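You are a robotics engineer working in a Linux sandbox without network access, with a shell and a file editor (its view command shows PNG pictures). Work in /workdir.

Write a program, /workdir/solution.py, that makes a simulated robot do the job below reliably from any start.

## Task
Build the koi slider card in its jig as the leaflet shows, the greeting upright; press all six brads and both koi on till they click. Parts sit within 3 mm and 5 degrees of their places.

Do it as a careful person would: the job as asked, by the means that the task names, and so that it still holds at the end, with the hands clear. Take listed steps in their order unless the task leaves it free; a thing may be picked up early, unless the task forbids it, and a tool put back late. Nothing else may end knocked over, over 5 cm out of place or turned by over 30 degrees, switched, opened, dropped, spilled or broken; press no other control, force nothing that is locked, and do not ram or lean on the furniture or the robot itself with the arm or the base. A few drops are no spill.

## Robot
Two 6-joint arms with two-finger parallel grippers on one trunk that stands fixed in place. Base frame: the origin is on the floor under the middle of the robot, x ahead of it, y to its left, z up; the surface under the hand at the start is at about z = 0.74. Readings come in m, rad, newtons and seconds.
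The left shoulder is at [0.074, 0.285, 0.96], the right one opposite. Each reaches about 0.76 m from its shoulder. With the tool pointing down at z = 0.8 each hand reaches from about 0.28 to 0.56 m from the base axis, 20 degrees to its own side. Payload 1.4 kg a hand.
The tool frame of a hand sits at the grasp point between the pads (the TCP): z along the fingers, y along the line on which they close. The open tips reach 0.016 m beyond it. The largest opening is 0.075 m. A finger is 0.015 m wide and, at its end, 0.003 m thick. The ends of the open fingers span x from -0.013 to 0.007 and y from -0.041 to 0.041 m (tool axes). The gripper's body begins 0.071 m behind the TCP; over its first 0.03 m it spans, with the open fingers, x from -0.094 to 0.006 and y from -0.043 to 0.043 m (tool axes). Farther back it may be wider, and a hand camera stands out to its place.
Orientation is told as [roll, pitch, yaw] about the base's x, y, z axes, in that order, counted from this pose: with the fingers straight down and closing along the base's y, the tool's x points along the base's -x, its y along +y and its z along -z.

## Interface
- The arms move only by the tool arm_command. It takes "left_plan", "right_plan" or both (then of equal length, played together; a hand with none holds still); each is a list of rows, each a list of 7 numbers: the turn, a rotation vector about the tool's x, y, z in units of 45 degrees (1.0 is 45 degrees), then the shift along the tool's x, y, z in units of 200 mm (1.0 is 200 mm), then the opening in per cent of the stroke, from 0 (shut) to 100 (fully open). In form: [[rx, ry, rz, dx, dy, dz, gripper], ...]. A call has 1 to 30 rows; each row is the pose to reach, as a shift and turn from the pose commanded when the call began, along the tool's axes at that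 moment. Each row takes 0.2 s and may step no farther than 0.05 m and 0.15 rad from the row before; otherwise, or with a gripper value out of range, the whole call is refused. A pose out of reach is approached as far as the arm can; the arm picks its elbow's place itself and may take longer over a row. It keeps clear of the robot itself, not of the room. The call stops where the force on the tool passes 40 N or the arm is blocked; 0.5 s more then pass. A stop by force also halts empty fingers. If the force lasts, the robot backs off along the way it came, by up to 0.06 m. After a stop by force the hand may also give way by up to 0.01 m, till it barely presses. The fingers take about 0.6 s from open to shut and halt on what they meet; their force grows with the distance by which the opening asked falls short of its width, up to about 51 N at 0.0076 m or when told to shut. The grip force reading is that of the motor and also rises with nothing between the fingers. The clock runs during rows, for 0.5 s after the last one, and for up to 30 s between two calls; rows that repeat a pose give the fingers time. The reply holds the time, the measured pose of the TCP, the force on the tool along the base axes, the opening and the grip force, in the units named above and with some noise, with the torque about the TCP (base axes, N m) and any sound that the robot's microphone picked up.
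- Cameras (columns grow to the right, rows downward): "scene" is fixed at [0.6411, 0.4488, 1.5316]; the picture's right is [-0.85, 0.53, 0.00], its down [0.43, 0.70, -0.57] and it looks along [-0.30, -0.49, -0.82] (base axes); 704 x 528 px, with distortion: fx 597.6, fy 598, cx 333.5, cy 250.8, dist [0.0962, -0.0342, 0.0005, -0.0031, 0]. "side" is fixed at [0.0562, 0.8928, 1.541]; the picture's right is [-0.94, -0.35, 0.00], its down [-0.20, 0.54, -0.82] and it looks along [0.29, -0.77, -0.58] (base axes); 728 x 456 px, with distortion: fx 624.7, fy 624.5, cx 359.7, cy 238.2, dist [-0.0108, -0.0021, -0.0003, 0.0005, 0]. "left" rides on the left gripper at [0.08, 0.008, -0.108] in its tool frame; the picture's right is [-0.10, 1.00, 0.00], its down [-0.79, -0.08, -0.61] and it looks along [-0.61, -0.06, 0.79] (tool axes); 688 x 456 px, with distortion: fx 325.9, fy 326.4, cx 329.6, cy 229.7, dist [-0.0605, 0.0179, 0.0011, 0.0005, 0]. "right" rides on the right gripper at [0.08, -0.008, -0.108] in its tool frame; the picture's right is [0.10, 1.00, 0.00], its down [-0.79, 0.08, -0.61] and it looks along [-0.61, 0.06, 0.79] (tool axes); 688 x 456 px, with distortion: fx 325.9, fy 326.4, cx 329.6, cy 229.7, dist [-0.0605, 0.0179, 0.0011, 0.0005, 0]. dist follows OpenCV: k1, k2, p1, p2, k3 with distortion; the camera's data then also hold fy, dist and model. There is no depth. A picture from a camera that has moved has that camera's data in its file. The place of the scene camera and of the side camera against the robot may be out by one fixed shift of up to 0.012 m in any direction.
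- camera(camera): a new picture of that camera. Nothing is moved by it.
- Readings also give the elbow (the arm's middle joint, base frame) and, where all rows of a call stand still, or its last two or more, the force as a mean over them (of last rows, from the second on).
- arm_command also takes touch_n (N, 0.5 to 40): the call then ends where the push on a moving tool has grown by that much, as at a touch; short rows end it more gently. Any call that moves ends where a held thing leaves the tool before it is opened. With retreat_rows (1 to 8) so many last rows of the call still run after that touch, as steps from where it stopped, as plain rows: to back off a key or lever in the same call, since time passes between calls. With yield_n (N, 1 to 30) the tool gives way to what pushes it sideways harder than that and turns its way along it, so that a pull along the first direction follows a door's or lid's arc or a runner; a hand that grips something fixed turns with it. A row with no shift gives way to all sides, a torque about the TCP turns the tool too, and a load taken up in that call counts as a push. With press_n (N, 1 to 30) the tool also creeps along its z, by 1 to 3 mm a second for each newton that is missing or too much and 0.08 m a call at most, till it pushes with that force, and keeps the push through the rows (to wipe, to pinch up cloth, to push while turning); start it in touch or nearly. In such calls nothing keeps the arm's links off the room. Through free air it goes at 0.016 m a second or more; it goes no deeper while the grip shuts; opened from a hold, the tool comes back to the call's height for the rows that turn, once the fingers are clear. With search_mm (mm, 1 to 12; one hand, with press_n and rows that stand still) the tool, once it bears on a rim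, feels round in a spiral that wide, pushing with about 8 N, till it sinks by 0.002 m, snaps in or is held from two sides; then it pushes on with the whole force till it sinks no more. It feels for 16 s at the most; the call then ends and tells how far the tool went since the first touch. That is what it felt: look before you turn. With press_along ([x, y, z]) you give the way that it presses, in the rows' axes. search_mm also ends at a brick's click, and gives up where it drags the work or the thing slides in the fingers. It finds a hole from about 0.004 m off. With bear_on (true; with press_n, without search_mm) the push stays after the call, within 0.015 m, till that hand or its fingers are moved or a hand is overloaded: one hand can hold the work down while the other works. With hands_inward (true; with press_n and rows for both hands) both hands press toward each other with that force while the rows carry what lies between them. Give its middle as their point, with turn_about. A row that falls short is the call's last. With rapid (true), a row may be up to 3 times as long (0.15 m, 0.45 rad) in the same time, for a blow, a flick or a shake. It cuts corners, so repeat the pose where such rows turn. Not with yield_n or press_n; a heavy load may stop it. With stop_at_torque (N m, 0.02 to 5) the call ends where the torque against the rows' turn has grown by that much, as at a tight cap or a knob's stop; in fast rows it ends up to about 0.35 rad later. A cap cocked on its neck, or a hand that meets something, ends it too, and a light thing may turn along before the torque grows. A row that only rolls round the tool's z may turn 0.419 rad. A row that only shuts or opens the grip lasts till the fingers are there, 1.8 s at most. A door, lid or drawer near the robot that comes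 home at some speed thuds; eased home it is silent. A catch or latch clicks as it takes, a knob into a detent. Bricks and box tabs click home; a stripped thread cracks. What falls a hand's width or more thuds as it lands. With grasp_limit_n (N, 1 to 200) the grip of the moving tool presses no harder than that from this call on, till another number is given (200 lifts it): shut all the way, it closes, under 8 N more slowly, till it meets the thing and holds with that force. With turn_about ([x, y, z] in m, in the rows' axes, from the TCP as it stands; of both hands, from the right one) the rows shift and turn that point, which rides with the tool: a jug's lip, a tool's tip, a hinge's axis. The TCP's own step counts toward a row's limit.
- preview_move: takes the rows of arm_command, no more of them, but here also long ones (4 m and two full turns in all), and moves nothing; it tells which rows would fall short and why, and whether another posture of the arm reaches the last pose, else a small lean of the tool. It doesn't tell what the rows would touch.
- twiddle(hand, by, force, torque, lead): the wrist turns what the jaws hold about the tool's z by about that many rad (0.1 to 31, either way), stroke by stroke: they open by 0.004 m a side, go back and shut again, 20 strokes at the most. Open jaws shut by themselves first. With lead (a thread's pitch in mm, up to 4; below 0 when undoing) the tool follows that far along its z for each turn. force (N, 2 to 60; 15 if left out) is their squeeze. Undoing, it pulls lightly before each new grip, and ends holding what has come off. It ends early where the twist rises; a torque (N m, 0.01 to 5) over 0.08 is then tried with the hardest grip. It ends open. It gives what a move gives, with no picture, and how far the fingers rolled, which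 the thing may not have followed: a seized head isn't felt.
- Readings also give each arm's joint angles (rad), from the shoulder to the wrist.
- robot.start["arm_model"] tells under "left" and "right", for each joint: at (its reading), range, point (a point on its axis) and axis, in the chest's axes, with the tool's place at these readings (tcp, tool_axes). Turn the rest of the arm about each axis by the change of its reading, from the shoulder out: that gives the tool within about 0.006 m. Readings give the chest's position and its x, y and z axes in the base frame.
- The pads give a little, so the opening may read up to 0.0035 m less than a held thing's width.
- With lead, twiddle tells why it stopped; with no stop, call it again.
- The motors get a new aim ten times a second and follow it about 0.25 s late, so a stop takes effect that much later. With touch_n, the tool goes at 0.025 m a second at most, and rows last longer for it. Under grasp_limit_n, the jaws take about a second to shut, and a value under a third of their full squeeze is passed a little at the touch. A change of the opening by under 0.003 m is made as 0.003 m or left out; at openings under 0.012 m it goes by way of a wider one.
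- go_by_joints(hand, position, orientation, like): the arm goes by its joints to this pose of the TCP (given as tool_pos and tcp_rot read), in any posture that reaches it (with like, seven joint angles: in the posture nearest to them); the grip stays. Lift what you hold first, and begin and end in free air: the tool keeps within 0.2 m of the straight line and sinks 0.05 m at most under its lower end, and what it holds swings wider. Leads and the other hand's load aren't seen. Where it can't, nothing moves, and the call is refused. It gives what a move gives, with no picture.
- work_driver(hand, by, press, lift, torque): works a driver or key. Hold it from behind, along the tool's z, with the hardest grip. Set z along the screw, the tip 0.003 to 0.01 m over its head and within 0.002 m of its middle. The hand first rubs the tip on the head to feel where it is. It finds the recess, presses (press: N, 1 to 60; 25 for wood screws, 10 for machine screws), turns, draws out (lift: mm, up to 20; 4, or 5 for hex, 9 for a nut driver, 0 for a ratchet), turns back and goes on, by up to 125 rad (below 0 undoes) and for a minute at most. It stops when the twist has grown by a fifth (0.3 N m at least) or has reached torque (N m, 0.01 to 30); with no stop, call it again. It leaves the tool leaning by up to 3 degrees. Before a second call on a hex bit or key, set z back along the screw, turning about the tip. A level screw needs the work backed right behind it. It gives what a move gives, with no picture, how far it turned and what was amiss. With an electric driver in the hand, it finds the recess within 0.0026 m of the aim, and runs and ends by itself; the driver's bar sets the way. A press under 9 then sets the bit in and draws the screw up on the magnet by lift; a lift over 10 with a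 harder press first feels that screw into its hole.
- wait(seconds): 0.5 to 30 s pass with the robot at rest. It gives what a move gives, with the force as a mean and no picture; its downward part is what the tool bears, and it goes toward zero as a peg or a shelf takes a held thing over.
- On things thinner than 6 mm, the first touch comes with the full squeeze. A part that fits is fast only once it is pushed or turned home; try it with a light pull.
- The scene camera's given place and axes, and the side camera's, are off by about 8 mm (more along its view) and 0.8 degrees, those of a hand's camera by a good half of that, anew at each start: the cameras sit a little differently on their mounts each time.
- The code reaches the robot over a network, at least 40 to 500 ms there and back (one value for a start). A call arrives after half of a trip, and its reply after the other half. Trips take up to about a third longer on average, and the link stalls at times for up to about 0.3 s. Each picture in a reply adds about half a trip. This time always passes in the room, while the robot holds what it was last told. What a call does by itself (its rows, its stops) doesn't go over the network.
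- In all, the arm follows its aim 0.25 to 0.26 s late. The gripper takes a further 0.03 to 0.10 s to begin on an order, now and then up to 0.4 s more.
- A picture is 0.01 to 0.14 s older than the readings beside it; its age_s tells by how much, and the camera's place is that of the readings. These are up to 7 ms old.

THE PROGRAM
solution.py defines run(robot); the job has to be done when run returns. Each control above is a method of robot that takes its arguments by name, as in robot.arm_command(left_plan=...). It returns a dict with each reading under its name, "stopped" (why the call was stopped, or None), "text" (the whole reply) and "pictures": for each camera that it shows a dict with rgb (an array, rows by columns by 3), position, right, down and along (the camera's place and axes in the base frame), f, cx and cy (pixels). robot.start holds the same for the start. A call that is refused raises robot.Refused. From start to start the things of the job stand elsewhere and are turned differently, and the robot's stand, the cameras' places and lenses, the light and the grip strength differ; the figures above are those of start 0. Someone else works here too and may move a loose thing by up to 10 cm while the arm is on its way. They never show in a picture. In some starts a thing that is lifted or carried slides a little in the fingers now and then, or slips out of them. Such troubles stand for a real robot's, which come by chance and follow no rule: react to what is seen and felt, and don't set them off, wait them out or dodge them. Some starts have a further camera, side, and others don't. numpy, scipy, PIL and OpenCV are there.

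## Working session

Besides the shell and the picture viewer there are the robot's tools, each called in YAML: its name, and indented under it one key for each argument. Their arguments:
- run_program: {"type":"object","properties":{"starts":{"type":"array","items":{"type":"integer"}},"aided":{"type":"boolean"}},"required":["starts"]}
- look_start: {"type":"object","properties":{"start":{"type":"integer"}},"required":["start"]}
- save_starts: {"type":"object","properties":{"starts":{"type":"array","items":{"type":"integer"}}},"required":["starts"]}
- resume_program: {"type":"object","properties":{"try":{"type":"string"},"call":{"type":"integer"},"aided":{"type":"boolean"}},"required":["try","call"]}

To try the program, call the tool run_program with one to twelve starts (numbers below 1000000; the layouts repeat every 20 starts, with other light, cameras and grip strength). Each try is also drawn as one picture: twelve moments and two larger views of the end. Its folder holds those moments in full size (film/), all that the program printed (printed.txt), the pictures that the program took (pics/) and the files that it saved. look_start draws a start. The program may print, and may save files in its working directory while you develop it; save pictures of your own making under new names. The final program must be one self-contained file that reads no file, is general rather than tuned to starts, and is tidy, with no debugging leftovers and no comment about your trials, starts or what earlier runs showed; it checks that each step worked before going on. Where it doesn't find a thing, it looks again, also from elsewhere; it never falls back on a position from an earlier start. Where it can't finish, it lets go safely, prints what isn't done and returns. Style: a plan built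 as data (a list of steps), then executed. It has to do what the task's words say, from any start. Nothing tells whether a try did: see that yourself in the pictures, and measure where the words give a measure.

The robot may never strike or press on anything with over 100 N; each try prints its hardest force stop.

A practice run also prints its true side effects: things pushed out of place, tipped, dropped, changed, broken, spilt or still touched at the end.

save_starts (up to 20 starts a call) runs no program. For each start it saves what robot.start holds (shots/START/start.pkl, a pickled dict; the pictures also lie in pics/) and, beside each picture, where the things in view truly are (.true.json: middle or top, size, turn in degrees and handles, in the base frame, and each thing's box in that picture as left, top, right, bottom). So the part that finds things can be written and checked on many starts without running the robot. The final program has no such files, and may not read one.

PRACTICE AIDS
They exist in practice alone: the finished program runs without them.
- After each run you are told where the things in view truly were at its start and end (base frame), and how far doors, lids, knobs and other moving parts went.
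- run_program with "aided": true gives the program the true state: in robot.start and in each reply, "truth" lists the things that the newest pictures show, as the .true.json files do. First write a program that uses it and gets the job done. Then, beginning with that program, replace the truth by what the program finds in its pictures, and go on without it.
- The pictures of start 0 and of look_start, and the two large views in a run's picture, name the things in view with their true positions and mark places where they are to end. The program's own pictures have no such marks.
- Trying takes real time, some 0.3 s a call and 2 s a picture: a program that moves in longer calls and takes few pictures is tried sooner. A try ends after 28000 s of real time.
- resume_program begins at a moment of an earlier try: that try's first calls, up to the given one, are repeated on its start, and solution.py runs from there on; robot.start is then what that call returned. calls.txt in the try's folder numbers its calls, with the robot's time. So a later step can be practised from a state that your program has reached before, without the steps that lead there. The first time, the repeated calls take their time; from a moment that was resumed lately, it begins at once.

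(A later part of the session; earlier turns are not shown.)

```bash
cd /workdir/src; cat f_plan.py
```

```text
# ---------------------------------------------------------------- choosing a move

CARRY_HEIGHT = 42
GAP_TO_PICK, GAP_TO_LEAVE, GREATEST_DROP = 8, 5, 4
SPINS = np.array([frame(vector=(0, 0, spin)) for spin in np.radians(np.arange(0, 360, 15))])
# Tilts in degrees at which a brad is let go to right it, and the cost of the work that is then left.
RIGHTING = {0: 0, 15: 0.1, 28: 0.4, 90: 4, 100: 4.3, 108: 4.8}


@dataclass
class Move:
    arm: Arm
    part: Thing
    hold: np.ndarray             # the tool's pose in the part's frame
    seat: np.ndarray             # the part's pose at the end
    cost: float
    final: bool = False          # else the part is only set down, to be gripped anew
    origin: np.ndarray = None    # the part's pose when it was gripped


def tilt_cost(lean, roll):
    return 0.4 * abs(lean) + 1.5 * np.maximum(lean, 0) ** 2 + 2.6 * abs(roll)


def level_holds(name):
    """Yields the holds for a level part and their costs, tilt by tilt of the tool, the most upright first."""
    kind = KINDS[name]
    sides = np.radians(np.arange(0, 360, 15)) if name == 'lily pad' else (np.pi / 2, -np.pi / 2)
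    tilts = itertools.product(np.radians(np.arange(-40, 51, 10)), np.radians(np.arange(-18, 19, 6)))
    for lean, roll in sorted(tilts, key=lambda angles: tilt_cost(*angles)):
        found = []
        for side, offset, (rank, tip) in itertools.product(sides, kind.offsets, enumerate(kind.tips)):
            pose = tool_pose((0, 0, 0), side, lean, roll)
            ends = put(pose, [[(x, s * kind.width / 2, 16) for x in (-3.7, 5.4)] for s in (-1, 1)])
            corner = ends[:, ends[0, :, 2].argmin()]
            middle = (ends.mean((0, 1)) + corner.mean(0) * abs(lean)) / (1 + abs(lean))
            pose = moved(pose, (-middle[0], offset - middle[1], tip - corner[:, 2].max()))
            end = put(inv(pose), (0, 87 * np.sign(pose[1, 0]), 3))
            end_unseen = kind.long and 80 - end[0] < 0.1 * (108 + end[2])
            found.append((pose, abs(offset) / 100 + rank + end_unseen))
        yield tilt_cost(lean, roll), *map(np.array, zip(*found))


def turning_holds():
    """Holds on a brad's middle, across its axis, from all round the closing line."""
    holds = np.array([tool_pose(BRAD_MIDDLE, np.pi / 2, lean) @ frame((-1, 0, -12.5))
                      for lean in np.radians(np.arange(0, 360, 5))])
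    return [(0, holds, np.zeros(len(holds)))]


def alike(name, poses):
    """These poses and, of a slider or a brad, all turns of them about its axis."""
    poses = np.reshape(poses, (-1, 1, 4, 4))
    return (poses @ SPINS if name in ('slider', 'brad') else poses).reshape(-1, 4, 4)


def aloft(tools, points, height=CARRY_HEIGHT):
    """The tool poses lifted till these points, in the tool's frame, are all that high."""
    tools = np.array(tools)
    tools[..., 2, 3] = height - (tools[..., 2, :3] @ points.T).min(-1)
    return tools


def posture_costs(arm, tools, usable):
    """What it costs the arm to take each of these tool poses and the pose above it."""
    costs = np.full(len(tools), np.inf)
    usable = usable & (tools[:, 2, 2] < -0.5) & (abs(tools[:, 2, 1]) < 0.33) & (arm.leeway(tools) > -35)
    usable &= norm((tools[:, :3, 3] - 130 * tools[:, :3, 2] - arm.parking(-arm.sign)[:3, 3])[:, :2], axis=1) > 230
    if usable.any():
        tools = np.vstack([tools[usable], aloft(tools[usable], hand_points(STROKE))])
        angles, reached = arm.postures(tools)
        cramped = np.clip((10 - arm.leeway(tools)) / 25, 0, None)
        slack = np.minimum(angles - arm.limits[:, 0], arm.limits[:, 1] - angles).min(1)
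        stretch = np.clip((0.9 - angles[:, 2]) / 0.4, 0, None) ** 2
        cost = np.clip(0.25 - slack, 0, 1) + stretch + cramped + 0.05 * np.abs(angles[:, 5])
        for failed in arm.failures:
            cost += 0.6 * (norm(gap(tools, failed) * (1, 1, 1, 50, 50, 50), axis=1) < 15)
        cost[~reached] = np.inf
        costs[usable] = cost.reshape(2, -1).max(0)
    return costs


def hand_cost(tools):
    return tilt_cost(np.arctan2(-tools[:, 2, 0], -tools[:, 2, 2]), np.arcsin(tools[:, 2, 1].clip(-1, 1))) / 2


def release_costs(arm, tools, relief, width, greatest_drop):
    """What it costs to let go at these tool poses, or as far above them as the fingers need."""
    points = np.vstack([hand_points(width + more) for more in (0, GAP_TO_LEAVE)])
    drop, upright = np.full(len(tools), np.inf), tools[:, 2, 2] < -0.5
    drop[upright] = np.clip(0.5 - relief.room(tools[upright], points), 0, None)
    tools, usable = tools.copy(), drop <= greatest_drop
    tools[usable, 2, 3] += drop[usable]
    return posture_costs(arm, tools, usable) + drop / 10 + hand_cost(tools)


def grip_costs(arm, tools, reliefs, width, usable):
    """What it costs to grip at these tool poses; it costs more where it is tight or out of sight."""
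    points = np.vstack([hand_points(width + more) for more in (0, GAP_TO_PICK)])
    usable, (close, wide) = usable & (tools[:, 2, 2] < -0.5), reliefs
    usable[usable] = close.room(tools[usable], points) > 0.4
    costs = posture_costs(arm, tools, usable)
    usable = costs < np.inf
    costs[usable] += 1.0 * (wide.room(tools[usable], points) < 0.4) + 1.5 * (wide.room(tools[usable], SIGHT) < 0)
    return 0.6 * costs + hand_cost(tools)


def choose_move(scene, starts, seats, holds, greatest_drop, seat_costs=0.0, least=np.inf):
    """The cheapest way for one arm to take a part from one of its poses in starts to one of the seats."""
    width, ledge, best = KINDS[next(iter(starts)).kind].width, scene.arms[0].ledge(), None
    around = {part: [Relief(scene.others(part) + [ledge], margin) for margin in (1, 4)] for part in starts}
    at_seat = Relief([thing for thing in scene.things if thing not in starts or len(starts) > 1] + [ledge], 1)
    for floor, ways, way_costs in holds:
        if floor > least:
            break
        releases = seats[:, None] @ ways
        for arm in scene.arms:
            placing = release_costs(arm, releases.reshape(-1, 4, 4), at_seat, width, greatest_drop)
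            placing = (placing.reshape(len(seats), -1).T + seat_costs).T
            rest = placing.min(0) + way_costs + 0.1 * (arm is not scene.working)
            for part, poses in starts.items() if rest.min() < least else ():
                grips = poses[:, None] @ ways
                costs = grip_costs(arm, grips.reshape(-1, 4, 4), around[part], width, np.tile(rest < least, len(poses)))
                costs = costs.reshape(len(poses), -1) + rest
                i, j = np.unravel_index(costs.argmin(), costs.shape)
                hold = inv(part.pose) @ grips[i, j]
                seat = releases[placing[:, j].argmin(), j] @ inv(hold)
                cost = costs[i, j] + norm(gap(part.pose, seat)[:2]) / 2000
                if cost < least:
                    best, least = Move(arm, part, hold, seat, cost), cost
    return best


def carry(scene, parts, seats, greatest_drop, least=np.inf):
    name = parts[0].kind
    return choose_move(scene, {part: alike(name, part.pose) for part in parts}, alike(name, seats),
                       level_holds(name), greatest_drop, least=least)


def free_places(scene, part):
    """Level poses at which the part can be set down: in the racks, or where the arms reach the board best."""
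    kind, others = KINDS[part.kind], scene.others(part)
    corners = np.vstack([corners for corners, _ in part.solids])
    footprint = (np.linspace(0, 1, 25)[:, None, None] * corners).reshape(-1, 3)
    relief = Relief(others, 12 if kind.long else 22)
    places = [frame((x, y, 0)) for x in range(-175, 71, 35) for y in range(-315, 316, 35)]
    places = [place for place in places if relief.at(put(place, footprint)).max() <= 0]
    chosen = []
    for side in (-1, 1):
        handy = put(scene.arms[0].base, (390, 130 * side, TABLE_HEIGHT))
        places.sort(key=lambda place: norm(place[:3, 3] - handy))
        chosen, places = chosen + places[:2], places[2:]
    relief = Relief(others, 12)
    for (near, far), y in RACKS if kind.long else ():
        racked = [frame((x, y - 20 * np.sign(y), RAIL_TOP)) for x in np.arange(near + kind.width / 2, far - 30, 10)]
        chosen += [place for place in racked if relief.at(put(place, footprint)).max() <= RAIL_TOP + 0.5][:4:3]
    return chosen


def righting_move(scene, brad):
    """Stands a tipped brad up, or lays it ready for that; if no grip allows either, moves it as it lies."""
    places = free_places(scene, brad)
    ends = [(frame(place[:3, 3], (0, 0, np.radians(yaw))) @ frame(vector=(np.radians(slant * sign), 0, 0)), cost)
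            for place in places[::2] for sign in (-1, 1) for slant, cost in RIGHTING.items()
            for yaw in (range(0, 360, 30) if slant < 45 else (90, 270))]
    seats, costs = map(np.array, zip(*ends))
    seats[:, 2, 3] = -(seats[:, 2, :3] @ brad.solids[0][0].T).min(1)
    move = choose_move(scene, {brad: alike('brad', brad.pose)}, seats, turning_holds(), GREATEST_DROP, costs)
    if move:
        return move
    rise = put(brad.pose, BRAD_MIDDLE)[2] - brad.corners()[:, 2].min() - BRAD_MIDDLE[2]
    standing = frame(put(brad.pose, BRAD_MIDDLE) - BRAD_MIDDLE)
    return choose_move(scene, {brad: alike('brad', standing)}, alike('brad', [raised(place, rise) for place in places]),
                       level_holds('brad'), GREATEST_DROP)


def next_move(scene, parts, seat):
    """The move to the seat or, where that is awkward or can't be made, the one that prepares it."""
    name = parts[0].kind
    level = [part for part in parts if name != 'brad' or tilt(part.pose) < 0.2]
    direct = level and carry(scene, level, [seat], KINDS[name].drop)
    if direct:
        direct.final = True
        if direct.cost < 1.5:
            return direct
    stops = [Thing(name, SHAPES[name], place) for place in free_places(scene, parts[0])] if level else []
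    while stops:
        onward = carry(scene, stops, [seat], KINDS[name].drop, direct.cost - 0.9 if direct else np.inf)
        if not onward:
            break
        first = carry(scene, level, [onward.part.pose], GREATEST_DROP)
        if first:
            return first
        stops.remove(onward.part)
    return direct or next(filter(None, (righting_move(scene, part) for part in parts if part not in level)), None)
```

```bash
cd /workdir/src; cat g_job.py; cat ../tmp/dev.py; cat ../tmp/x_job.py
```

```text
# ---------------------------------------------------------------- the job

@dataclass(frozen=True)
class Step:
    kind: str
    where: str
    seat: tuple
    click: bool = False


def pin(row, end, height):
    return ROWS[row], PIN_Y[end], height


PLAN = (
    [Step('strip', f'on the {row} pins', (x, 0, CARD_TOP)) for row, x in ROWS.items()]
    + [Step('slider', f'in the {lane} lane', (x, 0, CARD_TOP)) for lane, x in LANES.items()]
    + [Step(f'{colour} band', f'on the {row} strip', (ROWS[row], 0, 7))
       for colour, row in (('mint', 'far'), ('teal', 'middle'), ('blue', 'near'))]
    + [Step('lily pad', f'on the far {end} pin', pin('far', end, 10)) for end in PIN_Y]
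    + [Step('banner', 'on the near pins', (ROWS['near'], 0, 10))]
    + [Step('brad', f'on the {row} {end} pin', pin(row, end, 10 if row == 'middle' else 13), click=True)
       for row in ROWS for end in PIN_Y]
    + [Step('koi', f'on the {lane} slider', (x, 0, 10), click=True) for lane, x in LANES.items()]
)
ATTEMPTS = 10
GRIP_FORCE, PRESS_FORCES = 30, (10, 14, 17, 20, 23, 26, 29)
# Shifts, along the fingers' width and their closing line, with which a part is tried on its pins.
FEELERS = ((0, 0), (0, 0), (1.4, 0), (-1.4, 0), (0, 1.4), (0, -1.4), (2.8, 0), (-2.8, 0), (4.2, 0), (-4.2, 0))
# How a part may differ from what is known of it: at rest, in a lane, once gripped, in the fingers, and after
# sliding in them. The last three count along the fingers' width, their closing line and the vertical.
RESTING = spread(1.2, 1.2, 0.6, 0.002, 0.002, 0.05)
IN_LANE = spread(0.7, 4, 0.2, 0.002, 0.002, 0.05)
GRIPPED = spread(0.8, 2, 1, 0.004, 0.004, 0.03)
STEADY = spread(0.5, 0.5, 0.7, 0.004, 0.004, 0.01)
SLID = spread(1.2, 0.5, 2.5, 0.004, 0.04, 0.015)
GRIP_RISE = 1.0              # the squeeze lifts a part by about so much
PLACE_TOLERANCE, TURN_TOLERANCE = 2.2, np.radians(3)


class Job(Scene):

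    def clear_height(self, tool):
        points = hand_points(STROKE)
        if self.held:
            corners = put(self.in_hand @ inv(self.held.pose), self.held.corners())
            points = np.vstack([hand_points(KINDS[self.held.kind].width), corners])
        return aloft(tool, points)

    def lift(self, arm):
        self.rise(arm, self.clear_height(arm.tool)[2, 3])

    def watch(self, arm):
        view = self.look(arm, [part for part in self.loose if part is not self.held and (part.seen or part.outlines)])
        if view is None:
            raise Trouble('the board is not in sight')
        return view

    # Picking

    def confirm(self, arm, part, reaches):
        """Measures the part that is to be gripped anew; it must still be where it was.

        A hidden part, or a tipped brad that glares, is left to the grip to confirm.
        """
        view, before = self.watch(arm), part.pose
        fit = self.fit_part(view, part, RESTING, reaches)
        if fit.seen < 10 or fit.support < 0.5 and tilt(before) > 0.2:
            part.pose = before
        elif fit.support < 0.5 or norm(gap(before, part.pose) * (1, 1, 1, 0, 0, 60)) > 4:
            part.pose = before
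            self.forget(part)
            self.update(view)
            raise Trouble(f'the {part.kind} is not where it was')

    def pick(self, move):
        arm, part, kind = move.arm, move.part, KINDS[move.part.kind]
        self.use(arm)
        self.lift(arm)
        arm.opening = STROKE
        arm.travel(self.clear_height(part.pose @ move.hold))
        self.confirm(arm, part, (12, 6, 3, 3))
        arm.opening = kind.width + GAP_TO_PICK + 12
        arm.lower(raised(part.pose @ move.hold, 16), 8)
        self.confirm(arm, part, (6, 3, 3))
        arm.opening = kind.width + GAP_TO_PICK
        if arm.lower(part.pose @ move.hold, 4) > 2:
            raise Trouble(f'something is in the way beside the {part.kind}')
        arm.grip(0, grasp_limit_n=GRIP_FORCE)
        if abs(arm.width + 1 - kind.width) > 3:
            raise Trouble(f'the grip on the {part.kind} failed')
        self.take(move)

    def take(self, move):
        arm, part = move.arm, move.part
        view, move.origin, part.pose = self.watch(arm), part.pose, raised(part.pose, GRIP_RISE)
        self.fit_part(view, part, arm.across(GRIPPED), (6, 3, 3))
        self.held, self.in_hand = part, inv(arm.tool) @ part.pose

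    def holds(self, arm):
        return arm.width + 4 > KINDS[self.held.kind].width

    def check_held(self, arm):
        """Finds how the part lies in the fingers: it may have slid along them or swung between them."""
        part = self.held
        if not self.holds(arm):
            raise Trouble(f'the {part.kind} slipped out')
        view, pads = self.watch(arm), arm.tool @ frame((0, 0, 13))
        start = part.pose
        fit = self.fit_part(view, part, arm.across(STEADY), (5, 3, 3))
        needed = max(0.6, fit.support + 0.3)
        swings = np.radians((0, 5, -5, 10, -10, 15, -15, 20, -20) if KINDS[part.kind].turns else (0,))
        for swing in swings if fit.support < 0.48 else ():
            part.pose = pads @ frame(vector=(0, swing, 0)) @ inv(pads) @ start
            slid = self.fit_part(view, part, arm.across(SLID), (14, 7, 3, 3))
            if slid.support > needed and slid.seen > 0.6 * fit.seen:
                fit, needed = slid, slid.support + 0.1
        part.pose = fit.pose
        self.in_hand = inv(arm.tool) @ part.pose

    # Placing

    def carry_to(self, arm, seat):
        if arm.tool[2, 3] + 12 < self.clear_height(arm.tool)[2, 3]:
            arm.move(raised(arm.tool, 12), pace=4)
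        self.lift(arm)
        arm.travel(self.clear_height(seat @ inv(self.in_hand)))

    def hover(self, arm, seat, height):
        """Brings the held part this high over the seat; gives the tool's pose at the seat and the drop that the fingers need."""
        self.check_held(arm)
        arm.lower(raised(seat, height) @ inv(self.in_hand), 5)
        self.check_held(arm)
        goal, leaving = seat @ inv(self.in_hand), hand_points(KINDS[self.held.kind].width + GAP_TO_LEAVE)
        return goal, max(0.5, 0.5 - Relief(self.others(self.held), 1).room(goal[None], leaving)[0])

    def let_go(self, arm):
        """Opens the fingers as wide as there is room for, and lifts them off."""
        around = Relief(self.others(self.held), 2)
        openings = arm.width + 1 + GAP_TO_LEAVE + np.arange(0, 0.6 * arm.width + 1, 4)
        free = np.cumprod([around.room(arm.tool[None], hand_points(opening))[0] > 1 for opening in openings[1:]])
        arm.grip(min(openings[free.sum()], STROKE))
        self.held = None
        self.lift(arm)
        arm.grip(STROKE)

    def set_down(self, arm, place):
        part = self.held
        self.carry_to(arm, place)
        goal, drop = self.hover(arm, place, 14)
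        arm.lower(raised(goal, drop), 3)
        self.let_go(arm)
        part.pose, part.outlines = place, []

    def insert(self, arm, seat, click):
        """Brings the held part over its seat and down onto its pins or post."""
        entry = {'slider': 7, 'koi': 16}.get(self.held.kind, PIN_TOP) - seat[2, 3]
        self.carry_to(arm, seat)
        for along, across in FEELERS:
            goal, drop = self.hover(arm, moved(seat, arm.heading @ (along, across, 0)), entry + 10)
            drop *= not click
            if arm.lower(raised(goal, drop), 2.2, guided=entry - drop) < max(entry / 2 - drop, 1):
                return
            arm.move(raised(goal, entry + 18), pace=4)
        raise Trouble(f'the {self.held.kind} does not go on')

    def press_home(self, arm):
        """Presses harder and harder till the click is heard; an arm that is blocked has pressed all it can."""
        arm.grip(0, grasp_limit_n=200)
        with suppress(Trouble):
            for force in PRESS_FORCES:
                if not arm.clicked:
                    arm.press(put(arm.tool, self.in_hand[:3, 3]), force)
        arm.press(arm.tool[:3, 3], 0)
        if not arm.clicked:
            raise Trouble(f'the {self.held.kind} does not click')

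    def centre(self, arm, seat):
        """Slides the gripped koi, which is fast on its slider, to the middle of its lane."""
        koi = self.held
        for _ in range(5):
            view, miss = self.watch(arm), gap(seat, koi.pose)
            koi.pose = moved(seat, miss * (1, 1, 0, 0, 0, 1))
            self.fit_part(view, koi, RESTING, (8, 4, 3, 3))
            self.in_hand, miss = inv(arm.tool) @ koi.pose, gap(koi.pose, seat) * (0, 1, 0, 0, 0, 1)
            if abs(miss[1]) < 0.4 * PLACE_TOLERANCE and abs(miss[5]) < 0.5 * TURN_TOLERANCE:
                break
            goal = moved(koi.pose, miss) @ inv(self.in_hand)
            arm.glide(moved(arm.command, gap(arm.reading, arm.aim(goal))), 1, still=2)

    def sits(self, arm, part, seat):
        """Whether a picture shows the released part at its seat. Pins leave a part either there or far off."""
        pinned, part.pose = part.kind not in ('slider', 'koi'), seat
        fit = self.fit_part(self.watch(arm), part, RESTING, (4, 3) if pinned else (10, 5, 3, 3))
        miss = gap(seat, part.pose)
        if pinned or fit.seen < 10:
            part.pose = seat
        if fit.seen >= 10 and fit.support < 0.45:
            self.forget(part)
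            return False
        return pinned or norm(miss[:2]) < PLACE_TOLERANCE and abs(miss[5]) < TURN_TOLERANCE

    def place(self, move, step):
        arm, part, seat = move.arm, move.part, move.seat
        arm.clicked = False
        self.insert(arm, seat, step.click)
        if step.click:
            self.press_home(arm)
        if part.kind == 'koi':
            seat = frame(step.seat)
            self.centre(arm, seat)
        self.let_go(arm)
        if part.kind == 'brad':
            part.pose = seat
        elif not self.sits(arm, part, seat) and not step.click:
            raise Trouble(f'the {part.kind} does not sit right')
        self.loose = [thing for thing in self.loose if thing is not part]
        self.built.append(part)

    # Steps

    def seat_for(self, step):
        """Where the step's part belongs; for a koi that is over its slider, wherever that is in its lane."""
        if step.kind != 'koi':
            return frame(step.seat)
        slider = min((part for part in self.built if part.kind == 'slider'),
                     key=lambda part: abs(part.pose[0, 3] - step.seat[0]))
        start, places = slider.pose, []
        for view in self.views_of(put(start, (0, 0, 10))):
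            fits = []
            for y in np.arange(-20, 21, 5):
                slider.pose = frame((step.seat[0], y, CARD_TOP))
                fits.append(self.fit_part(view, slider, IN_LANE, (5, 3, 3)))
            fit, slider.pose = max(fits, key=lambda fit: fit.support * fit.seen / (fit.seen + 5)), start
            if fit.seen >= 10 and fit.support > 0.6:
                places.append(fit.pose[:2, 3])
        if places:
            slider.pose = frame((*np.median(places, 0), CARD_TOP))
        return frame((*slider.pose[:2, 3], step.seat[2]))

    def choose(self, step):
        """The next move for this step; it looks for the part again if none is known that can be moved."""
        def best():
            parts = [part for part in self.loose if part.kind == step.kind]
            return parts and next_move(self, parts, seat)
        seat = self.seat_for(step)
        move = best()
        if not move:
            self.survey(step.kind)
            move = best()
        if move and step.kind == 'brad' and len(move.part.outlines) < 3:
            self.look_around(put(move.part.pose, BRAD_MIDDLE))
            move = best()
        return move

    def forget(self, part):
        self.loose.remove(part)
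        self.lost = part.pose

    def recover(self, move):
        """Frees the hand after a failure, and looks where a part may have got to."""
        arm = move.arm
        arm.failures.append((move.seat if self.held else move.part.pose) @ move.hold)
        if self.held and self.holds(arm):
            self.set_down(arm, move.origin)
        else:
            if self.held:
                self.follow_hand(arm)
                self.forget(self.held)
            self.let_go(arm)
        if self.lost is not None:
            place, self.lost = self.lost[:3, 3] * (1, 1, 0), None
            self.look_around(place)

    def do(self, step):
        """Works at a step till its part sits; tells whether it does."""
        failed, searches = None, 0
        for _ in range(ATTEMPTS):
            try:
                if failed:
                    self.recover(failed)
                    failed = None
                failed = move = self.choose(step)
                if not move:
                    searches += 1
                    if searches == 2:
                        break
                    continue
                self.pick(move)
                if move.final:
                    self.place(move, step)
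                    return True
                self.set_down(move.arm, move.seat)
                failed = None
            except Trouble as trouble:
                print(f'{step.kind} {step.where}: {trouble}')
        return False

    def withdraw(self):
        """Lets go of what is still held, as low as can be, and clears the hands."""
        arm = self.working
        if self.held:
            room = Relief(self.others(self.held), 2).room(np.eye(4)[None], self.held.corners())[0]
            arm.lower(raised(arm.tool, 1 - room), 3)
            self.let_go(arm)
        if arm:
            self.park(arm)


def run(robot):
    job, left = Job(robot), list(PLAN)
    try:
        job.find_board()
        job.survey()
        while left and job.do(left[0]):
            left.pop(0)
        job.withdraw()
    except Trouble as trouble:
        print(trouble)
    for step in left:
        print(f'not done: {step.kind} {step.where}')
import pickle, time, os, builtins
np.set_printoptions(precision=2,suppress=True,linewidth=170)
LOG=[]; T0=time.time()
def log(*a):
    LOG.append('%3d '%REC.n+' '.join(str(x) for x in a))
class Recorder:
    def __init__(s,robot):
        s.r=robot; s.start=robot.start; s.Refused=robot.Refused; s.calls=[]; s.n=0; s.truth=robot.start.get('truth')
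    def __getattr__(s,name):
        def f(**kw):
            s.n+=1; rep=getattr(s.r,name)(**kw)
            lite=dict(rep)
            if 'pictures' in rep: lite['pictures']={k:{a:b for a,b in v.items() if a!='rgb'} for k,v in rep['pictures'].items()}
            if rep.get('truth'): s.truth=rep['truth']
            s.calls.append((name,kw,lite))
            extra=[l for l in rep['text'].split('\n') if not l.startswith(('left_','right_','time','chest','left joints','right joints','head pan'))]
            if name!='camera' and extra: log('   >>',' | '.join(extra)[:300])
            return rep
        return f
def fs(v): return '['+' '.join('%g'%(x+0) for x in np.round(v,1))+']'
def f6(d): return fs(np.asarray(d)*([1,1,1,1e3,1e3,1e3] if len(d)==6 else 1))
def p6(T): return fs(np.r_[T[:3,3],np.degrees(Rotation.from_matrix(T[:3,:3]).as_euler('xyz'))])
_learn=Arm.learn
def learn(self,fit):
    before=self.modelled(self.angles[None],self.faults)[0][0]; b2=self.tool; _learn(self,fit)
    log('cam',self.side,'seen',fit.seen,'sup %.2f'%fit.support,'model err',f6(gap(before,self.tool)),'local err',f6(gap(b2,self.tool)[:3]))
Arm.learn=learn
_run=globals().get('run')
def dev(robot,body):
    global REC
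    REC=Recorder(robot)
    try: body(REC)
    except Exception:
        import traceback; log(traceback.format_exc()); print('EXC',traceback.format_exc()[-300:])
    finally:
        log('cpu %.0f real %.0f'%(time.process_time(),time.time()-T0))
        if not type(robot).__name__=='Replay':
            pickle.dump(({k:v for k,v in robot.start.items()},REC.calls),open('rec.pkl','wb')); open('log.txt','w').write('\n'.join(LOG)+'\n')
OFF=None
def tru(part):
    if not REC.truth: return ''
    global OFF
    if OFF is None:
        c=[t for t in REC.start['truth'] if 'banner' in t['name']] or None
        if c is None: return ''
        OFF=np.array(c[0]['centre'])*1000-(-160,245,11.5)
    key={'strip':'strip','mint band':'mint','teal band':'teal','blue band':'blue'}.get(part.kind,part.kind)
    c=part.corners(); loc=put(inv(part.pose),c); mid=put(part.pose,(loc.min(0)+loc.max(0))/2)
    ts=[t for t in REC.truth if key in t['name']]
    if not ts: return ''
    t=min(ts,key=lambda t:norm(np.array(t['centre'])*1000-OFF-mid)); d=np.array(t['centre'])*1000-OFF-mid
    return '' if norm(d)>30 else 'TRUE-est %s %s'%(f6(d),'y%.0f t%.0f'%(t.get('yaw',0),t.get('tilt',0)))
def wrap(cls,name,after,before=None):
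    f=getattr(cls,name)
    def g(self,*a,**k):
        b=before(self,*a,**k) if before else None
        r=f(self,*a,**k); after(self,r,b,*a,**k); return r
    setattr(cls,name,g)
DEPTH=[0]
def _b(self,*a,**k): DEPTH[0]+=1
def _a(self,r,b,view): DEPTH[0]-=1; log('  update missing',self.missing())
wrap(Scene,'update',_a,_b)
def _a(self,r,b,view,part,doubt,reaches):
    if not DEPTH[0]: log('  fit',part.kind,'seen',r.seen,'sup %.2f'%r.support,p6(part.pose),'moved',f6(gap(b,part.pose)),tru(part))
wrap(Scene,'fit_part',_a,lambda s,v,p,d,r:p.pose)
wrap(Arm,'lower',lambda s,r,b,g,*a,**k:log('  lower left %.1f'%r,'calls',REC.n-b,'miss',f6(gap(s.tool,g)),'lag %.1f'%gap(s.command,s.reading)[2],'Fz',s.push),lambda *a,**k:REC.n)
wrap(Arm,'press',lambda s,r,b,p,f:log('  press',f,'F',s.reply[s.side+'_force'],'tool',p6(s.tool@DOWN),'w %.1f'%s.width))
wrap(Arm,'grip',lambda s,r,b,o,**k:log('  grip',o,'width %.1f'%s.width,'force',s.reply[s.side+'_grasp_force']))
_cm=next_move
def next_move(scene,parts,seats,*a,**k):
    t=time.process_time(); m=_cm(scene,parts,seats,*a,**k)
    if m is None: log('=== no move',parts[0].kind)
    else: log('===',m.part.kind,m.arm.side,'at',p6(m.part.pose),'final' if m.final else 'RELAY','cost %.2f'%m.cost,'grip',p6(m.part.pose@m.hold@DOWN),'seat',p6(m.seat),'release',p6(m.seat@m.hold@DOWN),'%.1fs'%(time.process_time()-t))
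    return m
_init=Job.__init__
def _i(self,robot):
    global S
    S=self; _init(self,robot)
Job.__init__=_i
def _a(s,r,b,*a):
    for t in s.loose if not a else []: log('   known',t.kind,p6(t.pose),t.seen,tru(t))
wrap(Scene,'survey',_a)
STATES={}
class _P(pickle.Pickler):
    def persistent_id(s,o):
        if isinstance(o,Recorder): return 'robot'
        if isinstance(o,type) and o.__name__ in('Job','Arm','Thing','Move'): return o.__name__
    def reducer_override(s,o):
        if type(o).__name__ in('Job','Arm','Thing','Move'): return (copyreg._reconstructor,(type(o),object,None),o.__dict__)
        return NotImplemented
class _U(pickle.Unpickler):
    def persistent_load(s,p): return REC if p=='robot' else globals()[p]
import io,copyreg,zlib,base64
def _b(self,step):
    keep=[a.reply for a in self.arms]
    for a in self.arms: a.reply={k:v for k,v in a.reply.items() if k not in('pictures','truth')}
    b=io.BytesIO(); _P(b).dump((self,OFF)); STATES[PLAN.index(step)]=(REC.n,b.getvalue()); log('##### step',PLAN.index(step),step.kind,step.where)
    for a,r in zip(self.arms,keep): a.reply=r
    if type(REC.r).__name__!='Replay': pickle.dump(STATES,open('states.pkl','wb'))
wrap(Job,'do',lambda *a:None,_b)
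def resumed(robot):
    global S,OFF
    S,OFF=_U(io.BytesIO(zlib.decompress(base64.b64decode(BLOB)))).load()
    for t in S.things[1:]: t.solids=SHAPES[t.kind]
    pass
    for step in PLAN[FIRST:LAST]:
        if not S.do(step): print('not done',step); break
_print=print
def print(*a): log('PRINT',*a)
_run=run
def run(robot): dev(robot,resumed if 'BLOB' in globals() else _run)
```

```bash
cd /workdir; ls runs | tail -30; cat tmp/lg.sh; cat tmp/tr.sh; cat tmp/brief.sh; d=$(ls -d runs/031*117*); echo $d; grep -n '##### step 1[78]' $d/log.txt
```

```text
027_start6
027_start9
028_start0
028_start11
028_start14
029_start0
029_start1
029_start11
029_start2
029_start4
029_start5
029_start7
029_start9
030_start11
031_start100
031_start102
031_start108
031_start110
031_start112
031_start113
031_start114
031_start115
031_start116
031_start117
031_start118
031_start119
032_start110
033_start110
034_start103
034_start110
#!/bin/bash
# lg.sh DIR from to [all]
awk -v a=$2 -v b=$3 '$1>=a && $1<=b' /workdir/runs/$1/log.txt | { [ -n "$4" ] && cat || grep -v "stops so far: [0-9]*\(, the hardest at [0-9]* N\)\?$\| cam \|update missing\|grip 75\|PRINT"; } | sed 's/  */ /g; s/the commanded pose.*//; s/ moved / mv /; s/TRUE-est/T/' | cut -c1-150
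#!/bin/bash
# tr.sh RUN : troubles of all starts of a run
for d in /workdir/runs/$1_start*; do echo "-- $(basename $d) $(grep -c 'not done' $d/log.txt) left; $(tail -1 $d/log.txt)"; grep -E "PRINT|Traceback|Error|no move" $d/log.txt | grep -v "not done" | sed 's/PRINT //; s/the commanded pose.*//; s/(stopped in row//; s/ was stopped//' | uniq -f1 | cut -c1-${2:-130} | head -${3:-14}; done
#!/bin/bash
# brief.sh DIR : steps, moves, troubles
grep -E "#####|===|PRINT|Traceback|Error|>> .*(stop|reach|thud|left the)|cpu" /workdir/runs/$1/log.txt | cut -c1-${2:-200}
runs/031_start117
608:938 ##### step 17 koi on the far slider
670:991 ##### step 18 koi on the near slider
```

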